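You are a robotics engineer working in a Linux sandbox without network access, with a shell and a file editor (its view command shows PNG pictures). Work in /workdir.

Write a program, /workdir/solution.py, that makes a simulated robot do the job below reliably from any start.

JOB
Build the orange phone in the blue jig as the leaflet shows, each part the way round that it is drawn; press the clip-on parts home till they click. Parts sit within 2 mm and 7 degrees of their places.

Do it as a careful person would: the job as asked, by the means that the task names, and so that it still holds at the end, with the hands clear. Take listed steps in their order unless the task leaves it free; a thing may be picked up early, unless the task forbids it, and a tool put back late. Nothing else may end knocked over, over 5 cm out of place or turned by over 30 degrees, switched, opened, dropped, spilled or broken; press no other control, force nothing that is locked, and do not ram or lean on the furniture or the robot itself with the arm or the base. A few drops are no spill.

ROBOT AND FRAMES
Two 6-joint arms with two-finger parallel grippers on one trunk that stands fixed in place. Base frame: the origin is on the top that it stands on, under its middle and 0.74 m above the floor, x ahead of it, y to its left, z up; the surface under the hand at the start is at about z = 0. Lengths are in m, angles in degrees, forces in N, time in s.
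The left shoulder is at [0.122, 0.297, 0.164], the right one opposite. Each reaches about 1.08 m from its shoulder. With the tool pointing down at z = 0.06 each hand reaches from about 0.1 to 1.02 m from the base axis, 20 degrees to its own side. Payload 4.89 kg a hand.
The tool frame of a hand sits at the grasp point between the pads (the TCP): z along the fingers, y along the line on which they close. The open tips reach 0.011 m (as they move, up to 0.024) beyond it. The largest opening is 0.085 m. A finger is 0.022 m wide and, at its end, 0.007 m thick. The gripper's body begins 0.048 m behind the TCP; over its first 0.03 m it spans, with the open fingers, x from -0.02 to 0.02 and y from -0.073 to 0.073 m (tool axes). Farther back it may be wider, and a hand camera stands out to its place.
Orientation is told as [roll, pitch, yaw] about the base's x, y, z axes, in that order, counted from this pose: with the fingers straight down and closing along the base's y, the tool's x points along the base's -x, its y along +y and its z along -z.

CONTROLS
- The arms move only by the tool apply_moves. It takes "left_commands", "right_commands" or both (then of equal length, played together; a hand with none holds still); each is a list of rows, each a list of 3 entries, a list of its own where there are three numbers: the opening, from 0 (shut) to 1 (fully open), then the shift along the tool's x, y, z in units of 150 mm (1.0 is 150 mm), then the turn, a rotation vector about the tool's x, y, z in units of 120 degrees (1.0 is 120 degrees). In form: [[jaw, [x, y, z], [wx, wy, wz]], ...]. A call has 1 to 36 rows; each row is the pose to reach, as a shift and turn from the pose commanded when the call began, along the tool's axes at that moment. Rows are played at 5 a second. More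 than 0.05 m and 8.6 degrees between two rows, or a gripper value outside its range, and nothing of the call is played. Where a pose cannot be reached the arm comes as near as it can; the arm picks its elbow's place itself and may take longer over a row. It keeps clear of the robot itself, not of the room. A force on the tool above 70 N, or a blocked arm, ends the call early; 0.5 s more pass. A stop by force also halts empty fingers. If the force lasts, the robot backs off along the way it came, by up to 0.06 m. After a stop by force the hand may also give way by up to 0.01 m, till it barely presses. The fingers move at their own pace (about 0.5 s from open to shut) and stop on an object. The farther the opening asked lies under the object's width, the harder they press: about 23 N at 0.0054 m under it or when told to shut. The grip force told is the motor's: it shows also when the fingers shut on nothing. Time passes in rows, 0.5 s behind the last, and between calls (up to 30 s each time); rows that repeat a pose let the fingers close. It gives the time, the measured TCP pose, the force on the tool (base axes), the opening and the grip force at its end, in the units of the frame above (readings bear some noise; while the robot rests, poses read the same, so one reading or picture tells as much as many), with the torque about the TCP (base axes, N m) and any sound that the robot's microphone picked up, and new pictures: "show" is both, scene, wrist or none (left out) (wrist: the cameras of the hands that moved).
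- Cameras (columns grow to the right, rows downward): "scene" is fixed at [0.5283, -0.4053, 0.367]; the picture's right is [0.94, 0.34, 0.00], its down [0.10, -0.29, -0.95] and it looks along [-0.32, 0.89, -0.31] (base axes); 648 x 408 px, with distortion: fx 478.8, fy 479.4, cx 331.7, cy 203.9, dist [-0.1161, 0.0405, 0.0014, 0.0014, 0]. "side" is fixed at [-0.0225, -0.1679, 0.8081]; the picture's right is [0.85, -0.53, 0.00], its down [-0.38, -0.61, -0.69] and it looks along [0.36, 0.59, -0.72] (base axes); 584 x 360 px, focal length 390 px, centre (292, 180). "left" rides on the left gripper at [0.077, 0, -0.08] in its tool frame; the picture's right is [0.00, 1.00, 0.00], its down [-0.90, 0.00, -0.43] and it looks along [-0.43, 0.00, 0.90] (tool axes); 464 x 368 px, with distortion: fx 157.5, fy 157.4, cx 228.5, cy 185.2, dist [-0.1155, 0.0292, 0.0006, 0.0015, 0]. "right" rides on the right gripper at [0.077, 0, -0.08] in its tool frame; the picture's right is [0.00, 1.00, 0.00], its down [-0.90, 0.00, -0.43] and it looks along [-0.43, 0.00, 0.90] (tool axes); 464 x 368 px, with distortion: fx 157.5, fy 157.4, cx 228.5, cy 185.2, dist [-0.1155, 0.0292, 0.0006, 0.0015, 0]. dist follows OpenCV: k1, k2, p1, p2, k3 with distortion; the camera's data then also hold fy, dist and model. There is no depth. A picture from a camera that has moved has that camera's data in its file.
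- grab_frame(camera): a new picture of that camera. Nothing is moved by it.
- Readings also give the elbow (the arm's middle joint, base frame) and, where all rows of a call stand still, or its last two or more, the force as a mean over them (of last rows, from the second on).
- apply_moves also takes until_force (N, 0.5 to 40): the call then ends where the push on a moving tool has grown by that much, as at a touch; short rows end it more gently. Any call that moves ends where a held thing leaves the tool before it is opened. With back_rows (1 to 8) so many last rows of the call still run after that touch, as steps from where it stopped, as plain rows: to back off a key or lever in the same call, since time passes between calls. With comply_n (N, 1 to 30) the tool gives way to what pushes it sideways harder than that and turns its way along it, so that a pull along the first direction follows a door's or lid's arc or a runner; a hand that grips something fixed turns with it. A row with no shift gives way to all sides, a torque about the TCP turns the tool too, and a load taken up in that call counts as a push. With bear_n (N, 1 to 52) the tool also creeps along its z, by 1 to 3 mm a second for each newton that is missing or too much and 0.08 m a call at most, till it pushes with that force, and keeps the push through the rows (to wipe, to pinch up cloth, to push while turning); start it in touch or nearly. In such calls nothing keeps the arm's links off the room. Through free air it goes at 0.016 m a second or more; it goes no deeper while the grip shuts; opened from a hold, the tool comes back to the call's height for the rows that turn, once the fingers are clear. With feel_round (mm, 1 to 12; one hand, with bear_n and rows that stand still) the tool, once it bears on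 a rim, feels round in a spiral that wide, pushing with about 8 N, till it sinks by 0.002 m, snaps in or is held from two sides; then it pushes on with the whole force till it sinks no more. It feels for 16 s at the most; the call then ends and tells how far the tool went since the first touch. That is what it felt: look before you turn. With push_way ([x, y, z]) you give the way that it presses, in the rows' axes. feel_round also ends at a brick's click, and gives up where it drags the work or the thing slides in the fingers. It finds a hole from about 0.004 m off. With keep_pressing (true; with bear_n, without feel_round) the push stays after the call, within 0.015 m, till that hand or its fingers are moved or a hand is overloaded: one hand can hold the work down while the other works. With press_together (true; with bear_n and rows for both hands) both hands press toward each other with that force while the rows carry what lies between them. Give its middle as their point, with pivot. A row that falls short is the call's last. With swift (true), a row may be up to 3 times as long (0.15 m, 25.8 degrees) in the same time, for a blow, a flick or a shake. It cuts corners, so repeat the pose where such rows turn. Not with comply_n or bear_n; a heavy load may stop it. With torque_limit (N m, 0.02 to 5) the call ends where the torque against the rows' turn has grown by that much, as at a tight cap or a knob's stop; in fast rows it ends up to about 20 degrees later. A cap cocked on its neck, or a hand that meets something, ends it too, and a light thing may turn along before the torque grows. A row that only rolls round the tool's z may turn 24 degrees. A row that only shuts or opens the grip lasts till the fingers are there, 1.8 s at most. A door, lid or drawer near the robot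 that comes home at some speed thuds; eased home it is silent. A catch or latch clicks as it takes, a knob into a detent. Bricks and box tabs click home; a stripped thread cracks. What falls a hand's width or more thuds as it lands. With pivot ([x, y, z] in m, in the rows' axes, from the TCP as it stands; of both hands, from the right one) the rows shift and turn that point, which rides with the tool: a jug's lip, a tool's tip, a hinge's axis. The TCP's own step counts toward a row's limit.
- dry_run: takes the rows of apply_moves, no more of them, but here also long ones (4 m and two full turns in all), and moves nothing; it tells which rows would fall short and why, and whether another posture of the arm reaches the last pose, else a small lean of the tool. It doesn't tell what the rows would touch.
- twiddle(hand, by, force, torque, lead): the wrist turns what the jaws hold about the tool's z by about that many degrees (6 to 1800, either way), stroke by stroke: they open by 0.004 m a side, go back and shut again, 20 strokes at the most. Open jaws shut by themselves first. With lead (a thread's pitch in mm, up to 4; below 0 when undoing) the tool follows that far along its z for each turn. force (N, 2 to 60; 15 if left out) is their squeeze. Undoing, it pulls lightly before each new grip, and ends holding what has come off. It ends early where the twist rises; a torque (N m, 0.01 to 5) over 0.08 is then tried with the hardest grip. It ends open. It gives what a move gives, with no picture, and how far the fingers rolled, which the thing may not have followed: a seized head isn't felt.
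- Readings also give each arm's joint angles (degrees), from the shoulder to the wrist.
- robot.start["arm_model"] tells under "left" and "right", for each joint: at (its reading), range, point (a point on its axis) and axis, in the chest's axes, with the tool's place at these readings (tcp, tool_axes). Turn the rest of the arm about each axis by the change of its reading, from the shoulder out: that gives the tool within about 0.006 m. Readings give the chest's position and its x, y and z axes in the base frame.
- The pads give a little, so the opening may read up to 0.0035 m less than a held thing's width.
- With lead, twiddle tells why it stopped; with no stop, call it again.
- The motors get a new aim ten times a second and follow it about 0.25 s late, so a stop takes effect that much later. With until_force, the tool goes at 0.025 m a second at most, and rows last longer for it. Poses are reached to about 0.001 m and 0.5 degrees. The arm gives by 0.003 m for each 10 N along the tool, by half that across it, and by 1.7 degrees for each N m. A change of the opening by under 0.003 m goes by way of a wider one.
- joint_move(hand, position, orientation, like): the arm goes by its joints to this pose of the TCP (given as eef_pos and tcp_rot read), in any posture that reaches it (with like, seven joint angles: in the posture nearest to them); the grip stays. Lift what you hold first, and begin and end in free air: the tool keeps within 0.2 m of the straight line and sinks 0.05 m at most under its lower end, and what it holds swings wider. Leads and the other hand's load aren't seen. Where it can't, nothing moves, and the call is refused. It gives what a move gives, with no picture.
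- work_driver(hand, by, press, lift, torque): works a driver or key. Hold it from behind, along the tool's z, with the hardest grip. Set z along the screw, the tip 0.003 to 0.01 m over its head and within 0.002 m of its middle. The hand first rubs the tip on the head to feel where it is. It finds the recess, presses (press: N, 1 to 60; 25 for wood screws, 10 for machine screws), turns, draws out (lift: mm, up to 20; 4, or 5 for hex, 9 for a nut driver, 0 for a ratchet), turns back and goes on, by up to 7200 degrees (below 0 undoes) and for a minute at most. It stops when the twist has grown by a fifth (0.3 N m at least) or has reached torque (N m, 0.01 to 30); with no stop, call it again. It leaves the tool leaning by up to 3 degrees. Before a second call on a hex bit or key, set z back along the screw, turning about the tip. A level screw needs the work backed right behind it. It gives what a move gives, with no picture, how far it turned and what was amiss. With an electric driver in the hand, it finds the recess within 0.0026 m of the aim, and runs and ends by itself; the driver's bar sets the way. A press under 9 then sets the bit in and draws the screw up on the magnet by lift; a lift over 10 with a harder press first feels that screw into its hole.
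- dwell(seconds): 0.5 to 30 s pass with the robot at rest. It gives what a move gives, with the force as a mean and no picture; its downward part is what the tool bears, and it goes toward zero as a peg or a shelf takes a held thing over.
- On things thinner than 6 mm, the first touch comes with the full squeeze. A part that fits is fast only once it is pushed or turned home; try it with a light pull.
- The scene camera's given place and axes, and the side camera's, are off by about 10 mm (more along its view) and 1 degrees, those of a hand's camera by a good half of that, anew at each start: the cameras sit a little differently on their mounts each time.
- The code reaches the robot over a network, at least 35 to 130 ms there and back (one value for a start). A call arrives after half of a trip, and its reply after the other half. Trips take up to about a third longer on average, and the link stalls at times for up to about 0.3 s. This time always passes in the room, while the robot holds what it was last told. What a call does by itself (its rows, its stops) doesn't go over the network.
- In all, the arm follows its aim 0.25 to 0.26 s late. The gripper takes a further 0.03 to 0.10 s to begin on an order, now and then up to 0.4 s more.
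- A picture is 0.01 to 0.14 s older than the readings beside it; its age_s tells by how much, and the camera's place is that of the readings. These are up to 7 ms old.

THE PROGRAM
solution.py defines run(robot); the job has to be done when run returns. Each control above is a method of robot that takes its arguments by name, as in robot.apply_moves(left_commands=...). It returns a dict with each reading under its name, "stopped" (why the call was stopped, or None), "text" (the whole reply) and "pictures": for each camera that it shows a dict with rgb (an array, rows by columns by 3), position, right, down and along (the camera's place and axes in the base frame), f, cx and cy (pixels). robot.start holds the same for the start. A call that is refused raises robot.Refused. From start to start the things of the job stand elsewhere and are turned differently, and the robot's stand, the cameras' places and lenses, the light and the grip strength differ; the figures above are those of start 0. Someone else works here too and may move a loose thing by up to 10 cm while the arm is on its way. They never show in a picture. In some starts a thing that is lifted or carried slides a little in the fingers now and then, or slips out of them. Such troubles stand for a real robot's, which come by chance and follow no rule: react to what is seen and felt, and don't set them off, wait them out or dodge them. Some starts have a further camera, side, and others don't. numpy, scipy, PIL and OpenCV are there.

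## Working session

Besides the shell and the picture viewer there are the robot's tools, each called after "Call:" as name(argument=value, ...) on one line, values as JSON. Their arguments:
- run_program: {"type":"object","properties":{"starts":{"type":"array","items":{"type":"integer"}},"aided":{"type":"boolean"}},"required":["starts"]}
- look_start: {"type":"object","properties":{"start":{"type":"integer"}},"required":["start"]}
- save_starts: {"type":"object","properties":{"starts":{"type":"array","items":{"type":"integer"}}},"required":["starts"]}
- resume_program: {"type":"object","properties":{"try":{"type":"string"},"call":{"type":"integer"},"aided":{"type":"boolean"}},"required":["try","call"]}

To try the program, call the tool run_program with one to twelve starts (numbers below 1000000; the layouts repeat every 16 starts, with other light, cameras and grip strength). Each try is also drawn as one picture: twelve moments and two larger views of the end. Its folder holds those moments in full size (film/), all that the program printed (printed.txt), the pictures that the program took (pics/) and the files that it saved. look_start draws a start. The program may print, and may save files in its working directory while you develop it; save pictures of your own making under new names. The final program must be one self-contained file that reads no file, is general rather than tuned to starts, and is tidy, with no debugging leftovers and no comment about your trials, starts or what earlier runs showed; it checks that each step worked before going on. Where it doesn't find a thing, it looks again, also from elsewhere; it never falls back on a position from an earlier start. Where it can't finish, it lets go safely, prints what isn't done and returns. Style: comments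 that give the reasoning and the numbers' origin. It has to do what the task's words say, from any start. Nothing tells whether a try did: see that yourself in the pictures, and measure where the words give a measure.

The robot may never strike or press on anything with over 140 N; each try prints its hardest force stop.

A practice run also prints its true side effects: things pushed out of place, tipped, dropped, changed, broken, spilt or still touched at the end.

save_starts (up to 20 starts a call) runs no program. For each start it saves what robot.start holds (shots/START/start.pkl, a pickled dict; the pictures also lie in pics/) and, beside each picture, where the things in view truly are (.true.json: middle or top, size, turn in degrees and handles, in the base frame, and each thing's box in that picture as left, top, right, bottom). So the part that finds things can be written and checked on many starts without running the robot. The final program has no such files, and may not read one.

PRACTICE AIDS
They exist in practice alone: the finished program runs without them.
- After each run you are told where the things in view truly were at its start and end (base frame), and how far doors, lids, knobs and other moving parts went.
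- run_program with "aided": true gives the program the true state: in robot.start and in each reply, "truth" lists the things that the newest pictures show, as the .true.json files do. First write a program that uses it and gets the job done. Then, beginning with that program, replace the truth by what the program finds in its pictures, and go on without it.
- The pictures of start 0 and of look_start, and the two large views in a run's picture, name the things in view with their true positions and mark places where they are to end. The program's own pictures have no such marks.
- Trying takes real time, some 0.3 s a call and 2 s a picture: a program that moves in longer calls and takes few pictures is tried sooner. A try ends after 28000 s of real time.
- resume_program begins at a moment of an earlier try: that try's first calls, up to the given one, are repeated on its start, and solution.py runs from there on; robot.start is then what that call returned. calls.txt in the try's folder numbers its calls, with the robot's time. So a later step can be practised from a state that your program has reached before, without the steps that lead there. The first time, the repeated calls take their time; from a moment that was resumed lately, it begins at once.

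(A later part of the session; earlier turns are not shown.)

Call:
run_program(starts=[82,83,84,85,86,87,88,89,90,91,92,93], aided=true)

```text
start 82: the program ran to its end; ended at 1436 s after 912 calls; force stops 0; side effects: none; picture: runs/042_start82/film.png
truly, at the start (base frame, m): phone frame middle [0.168, 0.226, 0.017], turned -82.0 degrees; earpiece middle [0.183, -0.318, 0.016], turned -96.0 degrees; selfie camera middle [0.306, -0.327, 0.016], turned -95.0 degrees; headphone jack middle [0.121, -0.313, 0.016], turned -95.0 degrees; loudspeaker middle [0.126, -0.251, 0.016], turned -90.0 degrees; vibration motor middle [0.249, -0.261, 0.015], turned -93.0 degrees; green main board middle [0.185, 0.1, 0.015], turned -81.0 degrees; blue port board middle [0.286, 0.069, 0.015], turned -86.0 degrees; teal battery middle [0.256, 0.277, 0.016], turned -78.0 degrees; fingerprint reader middle [0.245, -0.322, 0.015], turned -97.0 degrees; main camera middle [0.13, -0.189, 0.016], turned -96.0 degrees; wide camera middle [0.316, -0.203, 0.016], turned -93.0 degrees; square shield middle [0.192, -0.194, 0.015], turned -97.0 degrees; copper shield middle [0.311, -0.265, 0.015], turned -98.0 degrees; card reader middle [0.437, -0.356, 0.002], turned -113.0 degrees; orange link strip middle [0.376, 0.107, 0.013], turned -79.0 degrees
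truly, at the end (base frame, m): phone frame middle [0.33, -0.065, 0.02], turned -90.0 degrees; loudspeaker middle [0.347, -0.119, 0.022], turned -90.0 degrees; green main board middle [0.33, -0.036, 0.023], turned -90.0 degrees; blue port board middle [0.328, -0.119, 0.023], turned -90.0 degrees; teal battery middle [0.33, -0.082, 0.022], turned -90.0 degrees; fingerprint reader middle [0.33, -0.045, 0.031], turned -98.0 degrees; square shield middle [0.337, -0.044, 0.024], turned -89.0 degrees; orange link strip middle [0.32, -0.082, 0.025], turned -90.0 degrees; large bracket middle [0.33, -0.036, 0.025], turned -90.0 degrees; small bracket middle [0.33, -0.119, 0.024], turned 90.0 degrees; orange back cover middle [0.33, -0.065, 0.026], turned -90.0 degrees; camera bezel middle [0.339, -0.025, 0.034], turned -90.0 degrees; wide parts board middle [0.27, 0.178, 0.007], turned -82.0 degrees; leaflet middle [0.622, -0.067, 0.133], turned -89.0 degrees; narrow parts board middle [0.218, -0.258, 0.007], turned -94.0 degrees
  square shield: it does not show where it was seen
  card reader: it does not show where it was seen

The phone is built.

start 83: the program ran to its end; ended at 1372 s after 899 calls; force stops 0; side effects: none; picture: runs/042_start83/film.png
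truly, at the start (base frame, m): phone frame middle [0.247, 0.308, 0.017], turned -101.0 degrees; earpiece middle [0.322, -0.4, 0.016], turned -69.0 degrees; selfie camera middle [0.437, -0.354, 0.016], turned -69.0 degrees; headphone jack middle [0.265, -0.423, 0.016], turned -69.0 degrees; loudspeaker middle [0.242, -0.366, 0.016], turned -64.0 degrees; vibration motor middle [0.357, -0.319, 0.015], turned -67.0 degrees; green main board middle [0.223, 0.183, 0.015], turned -99.0 degrees; blue port board middle [0.308, 0.121, 0.015], turned -105.0 degrees; teal battery middle [0.348, 0.327, 0.016], turned -97.0 degrees; fingerprint reader middle [0.38, -0.377, 0.015], turned -70.0 degrees; main camera middle [0.219, -0.308, 0.016], turned -69.0 degrees; wide camera middle [0.391, -0.239, 0.016], turned -67.0 degrees; square shield middle [0.276, -0.285, 0.015], turned -71.0 degrees; copper shield middle [0.414, -0.296, 0.015], turned -72.0 degrees; card reader middle [0.234, -0.43, 0.008], turned 129.0 degrees; orange link strip middle [0.406, 0.128, 0.013], turned -98.0 degrees
truly, at the end (base frame, m): phone frame middle [0.33, -0.065, 0.02], turned -90.0 degrees; loudspeaker middle [0.347, -0.119, 0.022], turned -90.0 degrees; green main board middle [0.331, -0.035, 0.023], turned -90.0 degrees; blue port board middle [0.327, -0.119, 0.023], turned -91.0 degrees; teal battery middle [0.33, -0.082, 0.022], turned -90.0 degrees; fingerprint reader middle [0.33, -0.044, 0.031], turned -71.0 degrees; main camera middle [0.347, -0.025, 0.025], turned -90.0 degrees; wide camera middle [0.331, -0.025, 0.025], turned -90.0 degrees; square shield middle [0.337, -0.043, 0.024], turned -90.0 degrees; orange link strip middle [0.32, -0.082, 0.025], turned -88.0 degrees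; large bracket middle [0.33, -0.035, 0.025], turned -90.0 degrees; small bracket middle [0.33, -0.118, 0.024], turned -90.0 degrees; orange back cover middle [0.33, -0.065, 0.026], turned -90.0 degrees; camera bezel middle [0.339, -0.025, 0.034], turned -90.0 degrees; leaflet middle [0.619, -0.122, 0.133], turned -92.0 degrees; wide parts board middle [0.329, 0.229, 0.007], turned -101.0 degrees

The phone is built.

start 84: the program ran to its end; ended at 1388 s after 965 calls; force stops 0; side effects: none; picture: runs/042_start84/film.png
truly, at the start (base frame, m): phone frame middle [0.217, 0.455, 0.017], turned -91.0 degrees; earpiece middle [0.176, -0.201, 0.016], turned -93.0 degrees; selfie camera middle [0.3, -0.205, 0.016], turned -93.0 degrees; headphone jack middle [0.114, -0.198, 0.016], turned -93.0 degrees; loudspeaker middle [0.117, -0.136, 0.016], turned -88.0 degrees; vibration motor middle [0.241, -0.141, 0.015], turned -91.0 degrees; green main board middle [0.215, 0.328, 0.015], turned -90.0 degrees; blue port board middle [0.309, 0.281, 0.015], turned -95.0 degrees; teal battery middle [0.313, 0.49, 0.016], turned -87.0 degrees; fingerprint reader middle [0.238, -0.203, 0.015], turned -95.0 degrees; main camera middle [0.119, -0.074, 0.016], turned -94.0 degrees; wide camera middle [0.305, -0.081, 0.016], turned -91.0 degrees; square shield middle [0.181, -0.077, 0.015], turned -95.0 degrees; copper shield middle [0.303, -0.143, 0.015], turned -96.0 degrees; card reader middle [0.133, 0.19, 0.002], turned 38.0 degrees; orange link strip middle [0.404, 0.303, 0.013], turned -89.0 degrees
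truly, at the end (base frame, m): phone frame middle [0.28, 0.135, 0.02], turned -90.0 degrees; earpiece middle [0.28, 0.193, 0.022], turned -91.0 degrees; selfie camera middle [0.297, 0.193, 0.022], turned -90.0 degrees; headphone jack middle [0.264, 0.192, 0.022], turned -90.0 degrees; loudspeaker middle [0.297, 0.081, 0.022], turned -90.0 degrees; vibration motor middle [0.261, 0.081, 0.022], turned -93.0 degrees; green main board middle [0.28, 0.165, 0.023], turned -90.0 degrees; blue port board middle [0.277, 0.081, 0.023], turned -90.0 degrees; teal battery middle [0.28, 0.118, 0.022], turned -90.0 degrees; fingerprint reader middle [0.28, 0.155, 0.031], turned -96.0 degrees; main camera middle [0.297, 0.175, 0.025], turned -90.0 degrees; wide camera middle [0.28, 0.175, 0.025], turned -90.0 degrees; square shield middle [0.287, 0.157, 0.024], turned -90.0 degrees; copper shield middle [0.264, 0.172, 0.024], turned -90.0 degrees; orange link strip middle [0.27, 0.118, 0.025], turned -89.0 degrees; large bracket middle [0.28, 0.164, 0.025], turned -90.0 degrees
  back cover: the left arm was stopped on its way: stopped in row 14 (left hand): the held thing left the tool; the commanded pose is now the measured

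The phone is built.

start 85: the program ran to its end; ended at 1371 s after 903 calls; force stops 0; side effects: none; picture: runs/042_start85/film.png
truly, at the start (base frame, m): phone frame middle [0.212, 0.458, 0.017], turned -90.0 degrees; earpiece middle [0.183, -0.193, 0.016], turned -93.0 degrees; selfie camera middle [0.307, -0.198, 0.016], turned -93.0 degrees; headphone jack middle [0.121, -0.191, 0.016], turned -93.0 degrees; loudspeaker middle [0.124, -0.129, 0.016], turned -88.0 degrees; vibration motor middle [0.247, -0.133, 0.015], turned -91.0 degrees; green main board middle [0.212, 0.331, 0.015], turned -89.0 degrees; blue port board middle [0.307, 0.286, 0.015], turned -94.0 degrees; teal battery middle [0.307, 0.496, 0.016], turned -86.0 degrees; fingerprint reader middle [0.245, -0.195, 0.015], turned -95.0 degrees; main camera middle [0.126, -0.067, 0.016], turned -94.0 degrees; wide camera middle [0.312, -0.074, 0.016], turned -91.0 degrees; square shield middle [0.188, -0.069, 0.015], turned -95.0 degrees; copper shield middle [0.309, -0.136, 0.015], turned -96.0 degrees; orange link strip middle [0.402, 0.311, 0.013], turned -87.0 degrees; large bracket middle [0.405, 0.583, 0.005], turned 99.0 degrees
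truly, at the end (base frame, m): phone frame middle [0.28, 0.135, 0.02], turned -90.0 degrees; earpiece middle [0.28, 0.193, 0.022], turned -90.0 degrees; selfie camera middle [0.297, 0.193, 0.022], turned -90.0 degrees; headphone jack middle [0.263, 0.192, 0.022], turned -90.0 degrees; loudspeaker middle [0.297, 0.081, 0.022], turned -90.0 degrees; vibration motor middle [0.26, 0.081, 0.022], turned -92.0 degrees; green main board middle [0.28, 0.165, 0.023], turned -90.0 degrees; blue port board middle [0.277, 0.081, 0.023], turned -90.0 degrees; teal battery middle [0.28, 0.118, 0.022], turned -90.0 degrees; fingerprint reader middle [0.28, 0.155, 0.031], turned -97.0 degrees; main camera middle [0.296, 0.175, 0.025], turned -90.0 degrees; wide camera middle [0.28, 0.175, 0.025], turned -90.0 degrees; square shield middle [0.286, 0.157, 0.024], turned -90.0 degrees; copper shield middle [0.264, 0.172, 0.024], turned -91.0 degrees; orange link strip middle [0.27, 0.118, 0.025], turned -90.0 degrees; large bracket middle [0.28, 0.164, 0.025], turned -90.0 degrees
  phone frame: there is no spot to set it down on
  phone frame: there is no spot to set it down on
  phone frame: no clear way for the right arm to [0.21 0.49 0.06]
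  square shield: it does not show where it was seen
  card reader: it does not show where it was seen
  battery: the left arm was stopped on its way: stopped in row 12 (left hand): the held thing left the tool; the commanded pose is now the measured on

The phone is built.

start 86: the program ran to its end; ended at 1363 s after 877 calls; force stops 0; side effects: none; picture: runs/042_start86/film.png
truly, at the start (base frame, m): phone frame middle [0.216, 0.386, 0.017], turned -89.0 degrees; earpiece middle [0.249, -0.24, 0.016], turned -103.0 degrees; selfie camera middle [0.37, -0.265, 0.016], turned -103.0 degrees; headphone jack middle [0.188, -0.227, 0.016], turned -103.0 degrees; loudspeaker middle [0.201, -0.167, 0.016], turned -98.0 degrees; vibration motor middle [0.322, -0.192, 0.015], turned -101.0 degrees; green main board middle [0.218, 0.259, 0.015], turned -87.0 degrees; blue port board middle [0.314, 0.216, 0.015], turned -93.0 degrees; teal battery middle [0.31, 0.425, 0.016], turned -85.0 degrees; fingerprint reader middle [0.309, -0.253, 0.015], turned -104.0 degrees; main camera middle [0.213, -0.106, 0.016], turned -103.0 degrees; wide camera middle [0.395, -0.144, 0.016], turned -100.0 degrees; square shield middle [0.274, -0.119, 0.015], turned -105.0 degrees; copper shield middle [0.383, -0.205, 0.015], turned -105.0 degrees; card reader middle [0.366, -0.236, 0.008], turned 15.0 degrees; orange link strip middle [0.409, 0.242, 0.013], turned -86.0 degrees
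truly, at the end (base frame, m): phone frame middle [0.28, 0.035, 0.02], turned -90.0 degrees; loudspeaker middle [0.297, -0.019, 0.022], turned -90.0 degrees; green main board middle [0.28, 0.065, 0.023], turned -90.0 degrees; teal battery middle [0.28, 0.018, 0.022], turned -90.0 degrees; fingerprint reader middle [0.28, 0.056, 0.031], turned -103.0 degrees; square shield middle [0.287, 0.057, 0.024], turned -90.0 degrees; orange link strip middle [0.27, 0.018, 0.025], turned -89.0 degrees; large bracket middle [0.28, 0.065, 0.025], turned -90.0 degrees; small bracket middle [0.28, -0.018, 0.024], turned -90.0 degrees; orange back cover middle [0.28, 0.035, 0.026], turned -90.0 degrees; camera bezel middle [0.289, 0.075, 0.034], turned -90.0 degrees; narrow parts board middle [0.292, -0.186, 0.007], turned -102.0 degrees; leaflet middle [0.573, 0.131, 0.133], turned -90.0 degrees; wide parts board middle [0.312, 0.326, 0.007], turned -89.0 degrees
  phone frame: it does not show where it was seen

The phone is built.

start 87: the program ran to its end; ended at 1676 s after 931 calls; force stops 0; side effects: none; picture: runs/042_start87/film.png
truly, at the start (base frame, m): phone frame middle [0.179, 0.671, 0.017], turned -73.0 degrees; earpiece middle [0.221, 0.038, 0.016], turned -76.0 degrees; selfie camera middle [0.341, 0.07, 0.016], turned -76.0 degrees; headphone jack middle [0.161, 0.022, 0.016], turned -76.0 degrees; loudspeaker middle [0.145, 0.082, 0.016], turned -71.0 degrees; vibration motor middle [0.265, 0.114, 0.015], turned -74.0 degrees; green main board middle [0.215, 0.549, 0.015], turned -72.0 degrees; blue port board middle [0.319, 0.533, 0.015], turned -78.0 degrees; teal battery middle [0.26, 0.734, 0.016], turned -70.0 degrees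; fingerprint reader middle [0.281, 0.054, 0.015], turned -77.0 degrees; main camera middle [0.129, 0.142, 0.016], turned -76.0 degrees; wide camera middle [0.309, 0.19, 0.016], turned -74.0 degrees; square shield middle [0.189, 0.158, 0.015], turned -78.0 degrees; copper shield middle [0.325, 0.13, 0.015], turned -79.0 degrees; card reader middle [0.144, 0.292, 0.002], turned -38.0 degrees; orange link strip middle [0.403, 0.583, 0.013], turned -71.0 degrees
truly, at the end (base frame, m): phone frame middle [0.33, 0.335, 0.02], turned -90.0 degrees; loudspeaker middle [0.347, 0.281, 0.022], turned -90.0 degrees; vibration motor middle [0.311, 0.282, 0.022], turned -77.0 degrees; green main board middle [0.33, 0.365, 0.023], turned -90.0 degrees; blue port board middle [0.327, 0.282, 0.023], turned -89.0 degrees; teal battery middle [0.26, 0.734, 0.016], turned -70.0 degrees; fingerprint reader middle [0.281, 0.054, 0.015], turned -77.0 degrees; main camera middle [0.346, 0.375, 0.025], turned -90.0 degrees; wide camera middle [0.33, 0.375, 0.025], turned -90.0 degrees; square shield middle [0.336, 0.357, 0.024], turned -90.0 degrees; copper shield middle [0.316, 0.372, 0.026], turned 90.0 degrees; orange link strip middle [0.403, 0.583, 0.013], turned -71.0 degrees; large bracket middle [0.246, 0.349, 0.005], turned -9.0 degrees; small bracket middle [0.407, 0.315, 0.009], turned -54.0 degrees; orange back cover middle [0.419, 0.741, 0.012], turned 11.0 degrees; camera bezel middle [0.205, 0.098, 0.015], turned -76.0 degrees
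  copper shield: the left arm was stopped on its way: stopped in row 4 (left hand): the held thing left the tool; the commanded pose is now the measur
  copper shield: the left hand stays 11 mm short: stopped in row 2 (left hand): the force on the tool changed by as much as was asked; the commanded p
  copper shield: it does not click
  copper shield: it does not click
  copper shield: it does not click
  copper shield: there is no spot to set it down on
  copper shield: there is no spot to set it down on
  copper shield: there is no spot to set it down on
copper shield 8 FAILED
Not done: copper shield, battery, link strip, large bracket, small bracket, fingerprint reader, back cover, camera cover

start 88: the program ran to its end; ended at 1287 s after 837 calls; force stops 0; side effects: none; picture: runs/042_start88/film.png
truly, at the start (base frame, m): phone frame middle [0.259, 0.294, 0.017], turned -93.0 degrees; earpiece middle [0.282, -0.388, 0.016], turned -106.0 degrees; selfie camera middle [0.402, -0.419, 0.016], turned -106.0 degrees; headphone jack middle [0.222, -0.372, 0.016], turned -105.0 degrees; loudspeaker middle [0.237, -0.312, 0.016], turned -101.0 degrees; vibration motor middle [0.357, -0.343, 0.015], turned -103.0 degrees; green main board middle [0.253, 0.167, 0.015], turned -92.0 degrees; blue port board middle [0.345, 0.118, 0.015], turned -97.0 degrees; teal battery middle [0.356, 0.327, 0.016], turned -89.0 degrees; fingerprint reader middle [0.342, -0.403, 0.015], turned -107.0 degrees; main camera middle [0.253, -0.252, 0.016], turned -106.0 degrees; wide camera middle [0.433, -0.299, 0.016], turned -103.0 degrees; square shield middle [0.313, -0.268, 0.015], turned -107.0 degrees; copper shield middle [0.417, -0.359, 0.015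], turned -108.0 degrees; card reader middle [0.463, -0.189, 0.002], turned -56.0 degrees; orange link strip middle [0.441, 0.138, 0.013], turned -90.0 degrees
truly, at the end (base frame, m): green main board middle [0.33, -0.036, 0.023], turned -90.0 degrees; fingerprint reader middle [0.33, -0.045, 0.031], turned -105.0 degrees; main camera middle [0.347, -0.026, 0.025], turned -90.0 degrees; wide camera middle [0.33, -0.026, 0.025], turned -91.0 degrees; large bracket middle [0.33, -0.036, 0.025], turned -91.0 degrees; small bracket middle [0.33, -0.119, 0.024], turned 93.0 degrees; orange back cover middle [0.33, -0.065, 0.026], turned -90.0 degrees; camera bezel middle [0.339, -0.025, 0.034], turned -90.0 degrees; wide parts board middle [0.351, 0.227, 0.007], turned -93.0 degrees; narrow parts board middle [0.327, -0.335, 0.007], turned -104.0 degrees; leaflet middle [0.62, -0.101, 0.133], turned -91.0 degrees
  square shield: it does not show where it was seen

The phone is built.

start 89: the program ran to its end; ended at 1578 s after 1010 calls; force stops 0; side effects: none; picture: runs/042_start89/film.png
truly, at the start (base frame, m): phone frame middle [0.18, 0.311, 0.017], turned -87.0 degrees; earpiece middle [0.335, -0.345, 0.016], turned -91.0 degrees; selfie camera middle [0.459, -0.344, 0.016], turned -91.0 degrees; headphone jack middle [0.273, -0.345, 0.016], turned -90.0 degrees; loudspeaker middle [0.273, -0.283, 0.016], turned -86.0 degrees; vibration motor middle [0.397, -0.282, 0.015], turned -88.0 degrees; green main board middle [0.185, 0.184, 0.015], turned -86.0 degrees; blue port board middle [0.282, 0.143, 0.015], turned -92.0 degrees; teal battery middle [0.273, 0.353, 0.016], turned -84.0 degrees; fingerprint reader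 middle [0.397, -0.344, 0.015], turned -92.0 degrees; main camera middle [0.272, -0.221, 0.016], turned -91.0 degrees; wide camera middle [0.458, -0.22, 0.016], turned -88.0 degrees; square shield middle [0.334, -0.221, 0.015], turned -92.0 degrees; copper shield middle [0.459, -0.282, 0.015], turned -93.0 degrees; card reader middle [0.147, -0.117, 0.002], turned 81.0 degrees; orange link strip middle [0.376, 0.172, 0.013], turned -85.0 degrees
truly, at the end (base frame, m): phone frame middle [0.33, -0.065, 0.02], turned -90.0 degrees; earpiece middle [0.33, -0.006, 0.022], turned -90.0 degrees; selfie camera middle [0.347, -0.007, 0.022], turned -90.0 degrees; headphone jack middle [0.313, -0.007, 0.022], turned -90.0 degrees; loudspeaker middle [0.346, -0.119, 0.022], turned -90.0 degrees; vibration motor middle [0.31, -0.119, 0.022], turned -89.0 degrees; green main board middle [0.33, -0.036, 0.023], turned -90.0 degrees; blue port board middle [0.327, -0.119, 0.023], turned -90.0 degrees; teal battery middle [0.33, -0.082, 0.022], turned -90.0 degrees; fingerprint reader middle [0.33, -0.044, 0.031], turned -93.0 degrees; main camera middle [0.346, -0.025, 0.025], turned -89.0 degrees; wide camera middle [0.33, -0.025, 0.025], turned -90.0 degrees; square shield middle [0.336, -0.044, 0.024], turned -90.0 degrees; copper shield middle [0.314, -0.028, 0.024], turned -90.0 degrees; card reader middle [0.32, -0.044, 0.024], turned 90.0 degrees; orange link strip middle [0.32, -0.082, 0.025], turned -90.0 degrees
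  earpiece: it has slid by 3.7 mm in the fingers
  earpiece: it does not show where it was seen
  square shield: it does not show where it was seen

The phone is built.

start 90: the program ran to its end; ended at 1300 s after 913 calls; force stops 0; side effects: none; picture: runs/042_start90/film.png
truly, at the start (base frame, m): phone frame middle [0.269, 0.382, 0.017], turned -90.0 degrees; earpiece middle [0.184, -0.259, 0.016], turned -104.0 degrees; selfie camera middle [0.305, -0.286, 0.016], turned -104.0 degrees; headphone jack middle [0.123, -0.245, 0.016], turned -103.0 degrees; loudspeaker middle [0.137, -0.185, 0.016], turned -99.0 degrees; vibration motor middle [0.258, -0.212, 0.015], turned -101.0 degrees; green main board middle [0.268, 0.255, 0.015], turned -89.0 degrees; blue port board middle [0.363, 0.209, 0.015], turned -94.0 degrees; teal battery middle [0.364, 0.419, 0.016], turned -86.0 degrees; fingerprint reader middle [0.244, -0.272, 0.015], turned -105.0 degrees; main camera middle [0.15, -0.124, 0.016], turned -104.0 degrees; wide camera middle [0.332, -0.165, 0.016], turned -101.0 degrees; square shield middle [0.211, -0.138, 0.015], turned -105.0 degrees; copper shield middle [0.318, -0.225, 0.015], turned -106.0 degrees; card reader middle [0.327, 0.184, 0.008], turned -91.0 degrees; orange link strip middle [0.458, 0.234, 0.013], turned -88.0 degrees
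truly, at the end (base frame, m): phone frame middle [0.33, 0.035, 0.02], turned -90.0 degrees; green main board middle [0.331, 0.065, 0.023], turned -90.0 degrees; teal battery middle [0.33, 0.018, 0.022], turned -90.0 degrees; fingerprint reader middle [0.33, 0.055, 0.031], turned -105.0 degrees; large bracket middle [0.33, 0.064, 0.025], turned -90.0 degrees; orange back cover middle [0.33, 0.035, 0.026], turned -90.0 degrees; camera bezel middle [0.339, 0.075, 0.034], turned -90.0 degrees; narrow parts board middle [0.228, -0.205, 0.007], turned -102.0 degrees; leaflet middle [0.611, 0.016, 0.133], turned -90.0 degrees; wide parts board middle [0.363, 0.319, 0.007], turned -90.0 degrees

The phone is built.

start 91: the program ran to its end; ended at 1528 s after 942 calls; force stops 0; side effects: none; picture: runs/042_start91/film.png
truly, at the start (base frame, m): phone frame middle [0.193, 0.276, 0.017], turned -73.0 degrees; earpiece middle [0.25, -0.371, 0.016], turned -88.0 degrees; selfie camera middle [0.374, -0.364, 0.016], turned -88.0 degrees; headphone jack middle [0.188, -0.374, 0.016], turned -88.0 degrees; loudspeaker middle [0.185, -0.312, 0.016], turned -83.0 degrees; vibration motor middle [0.308, -0.306, 0.015], turned -86.0 degrees; green main board middle [0.23, 0.154, 0.015], turned -72.0 degrees; blue port board middle [0.334, 0.139, 0.015], turned -77.0 degrees; teal battery middle [0.273, 0.34, 0.016], turned -69.0 degrees; fingerprint reader middle [0.312, -0.367, 0.015], turned -89.0 degrees; main camera middle [0.181, -0.25, 0.016], turned -88.0 degrees; wide camera middle [0.367, -0.24, 0.016], turned -86.0 degrees; square shield middle [0.243, -0.247, 0.015], turned -90.0 degrees; copper shield middle [0.37, -0.302, 0.015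], turned -91.0 degrees; card reader middle [0.423, -0.142, 0.002], turned -96.0 degrees; orange link strip middle [0.418, 0.19, 0.013], turned -71.0 degrees
truly, at the end (base frame, m): phone frame middle [0.33, -0.065, 0.02], turned -90.0 degrees; green main board middle [0.331, -0.036, 0.023], turned -90.0 degrees; teal battery middle [0.33, -0.082, 0.022], turned -90.0 degrees; fingerprint reader middle [0.33, -0.045, 0.031], turned -88.0 degrees; orange link strip middle [0.32, -0.082, 0.025], turned -89.0 degrees; large bracket middle [0.33, -0.036, 0.025], turned -90.0 degrees; small bracket middle [0.33, -0.119, 0.024], turned 90.0 degrees; orange back cover middle [0.33, -0.065, 0.026], turned -90.0 degrees; camera bezel middle [0.339, -0.025, 0.034], turned -90.0 degrees; narrow parts board middle [0.277, -0.307, 0.007], turned -87.0 degrees; leaflet middle [0.616, -0.079, 0.133], turned -91.0 degrees
  square shield: it does not show where it was seen
  copper shield: it has slid by 3.1 mm in the fingers

The phone is built.

start 92: the program ran to its end; ended at 1574 s after 1045 calls; force stops 0; side effects: none; picture: runs/042_start92/film.png
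truly, at the start (base frame, m): phone frame middle [0.216, 0.32, 0.017], turned -91.0 degrees; earpiece middle [0.326, -0.388, 0.016], turned -89.0 degrees; selfie camera middle [0.449, -0.382, 0.016], turned -88.0 degrees; headphone jack middle [0.264, -0.391, 0.016], turned -88.0 degrees; loudspeaker middle [0.261, -0.329, 0.016], turned -84.0 degrees; vibration motor middle [0.385, -0.323, 0.015], turned -86.0 degrees; green main board middle [0.214, 0.193, 0.015], turned -90.0 degrees; blue port board middle [0.308, 0.147, 0.015], turned -95.0 degrees; teal battery middle [0.312, 0.357, 0.016], turned -87.0 degrees; fingerprint reader middle [0.388, -0.385, 0.015], turned -90.0 degrees; main camera middle [0.258, -0.267, 0.016], turned -89.0 degrees; wide camera middle [0.444, -0.258, 0.016], turned -86.0 degrees; square shield middle [0.32, -0.264, 0.015], turned -90.0 degrees; copper shield middle [0.447, -0.32, 0.015], turned -91.0 degrees; card reader middle [0.133, -0.2, 0.002], turned 67.0 degrees; orange link strip middle [0.404, 0.17, 0.013], turned -88.0 degrees
truly, at the end (base frame, m): phone frame middle [0.33, -0.065, 0.02], turned -90.0 degrees; loudspeaker middle [0.347, -0.119, 0.022], turned -90.0 degrees; green main board middle [0.33, -0.035, 0.023], turned -90.0 degrees; blue port board middle [0.328, -0.119, 0.023], turned -90.0 degrees; teal battery middle [0.33, -0.082, 0.022], turned -90.0 degrees; fingerprint reader middle [0.33, -0.044, 0.031], turned -89.0 degrees; main camera middle [0.347, -0.025, 0.025], turned -90.0 degrees; wide camera middle [0.33, -0.025, 0.025], turned -90.0 degrees; square shield middle [0.337, -0.043, 0.024], turned -90.0 degrees; orange link strip middle [0.32, -0.082, 0.025], turned -89.0 degrees; large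 bracket middle [0.33, -0.036, 0.025], turned -90.0 degrees; small bracket middle [0.33, -0.119, 0.024], turned 90.0 degrees; orange back cover middle [0.33, -0.065, 0.026], turned -90.0 degrees; camera bezel middle [0.339, -0.025, 0.034], turned -90.0 degrees; leaflet middle [0.599, -0.079, 0.133], turned -91.0 degrees; wide parts board middle [0.31, 0.257, 0.007], turned -91.0 degrees
  square shield: it does not show where it was seen
  copper shield: it has slid by 3.1 mm in the fingers

The phone is built.

start 93: the program ran to its end; ended at 994 s after 632 calls; force stops 0; side effects: none; picture: runs/042_start93/film.png
truly, at the start (base frame, m): phone frame middle [0.225, 0.588, 0.017], turned -99.0 degrees; earpiece middle [0.193, -0.113, 0.016], turned -80.0 degrees; selfie camera middle [0.314, -0.09, 0.016], turned -80.0 degrees; headphone jack middle [0.132, -0.125, 0.016], turned -80.0 degrees; loudspeaker middle [0.12, -0.064, 0.016], turned -75.0 degrees; vibration motor middle [0.242, -0.041, 0.015], turned -78.0 degrees; green main board middle [0.204, 0.462, 0.015], turned -98.0 degrees; blue port board middle [0.291, 0.402, 0.015], turned -103.0 degrees; teal battery middle [0.325, 0.61, 0.016], turned -96.0 degrees; fingerprint reader middle [0.254, -0.102, 0.015], turned -82.0 degrees; main camera middle [0.108, -0.003, 0.016], turned -81.0 degrees; wide camera middle [0.291, 0.032, 0.016], turned -78.0 degrees; square shield middle [0.169, 0.008, 0.015], turned -82.0 degrees; copper shield middle [0.303, -0.029, 0.015], turned -83.0 degrees; card reader middle [0.483, 0.129, 0.002], turned 164.0 degrees; orange link strip middle [0.388, 0.411, 0.013], turned -97.0 degrees
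truly, at the end (base frame, m): phone frame middle [0.33, 0.185, 0.02], turned -90.0 degrees; earpiece middle [0.33, 0.243, 0.022], turned -90.0 degrees; selfie camera middle [0.347, 0.243, 0.022], turned -90.0 degrees; headphone jack middle [0.314, 0.242, 0.022], turned -90.0 degrees; loudspeaker middle [0.347, 0.131, 0.022], turned -90.0 degrees; vibration motor middle [0.311, 0.131, 0.022], turned -79.0 degrees; green main board middle [0.331, 0.214, 0.023], turned -90.0 degrees; blue port board middle [0.327, 0.131, 0.023], turned -90.0 degrees; teal battery middle [0.325, 0.61, 0.016], turned -96.0 degrees; fingerprint reader middle [0.254, -0.102, 0.015], turned -82.0 degrees; main camera middle [0.108, -0.003, 0.016], turned -81.0 degrees; wide camera middle [0.331, 0.225, 0.025], turned 180.0 degrees; square shield middle [0.169, 0.008, 0.015], turned -82.0 degrees; copper shield middle [0.303, -0.029, 0.015], turned -83.0 degrees; card reader middle [0.483, 0.129, 0.002], turned 164.0 degrees; orange link strip middle [0.388, 0.411, 0.013], turned -97.0 degrees
  wide camera: the fingers stand 5.7 mm apart instead of 10.6
  main camera: there is no spot to set it down on
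  main camera: there is no spot to set it down on
  main camera: there is no spot to set it down on
  main camera: there is no spot to set it down on
  main camera: there is no spot to set it down on
  main camera: there is no spot to set it down on
  main camera: there is no spot to set it down on
main camera 0 FAILED
Not done: main camera, square shield, card reader, copper shield, battery, link strip, large bracket, small bracket, fingerprint reader, back cover, camera cover
```

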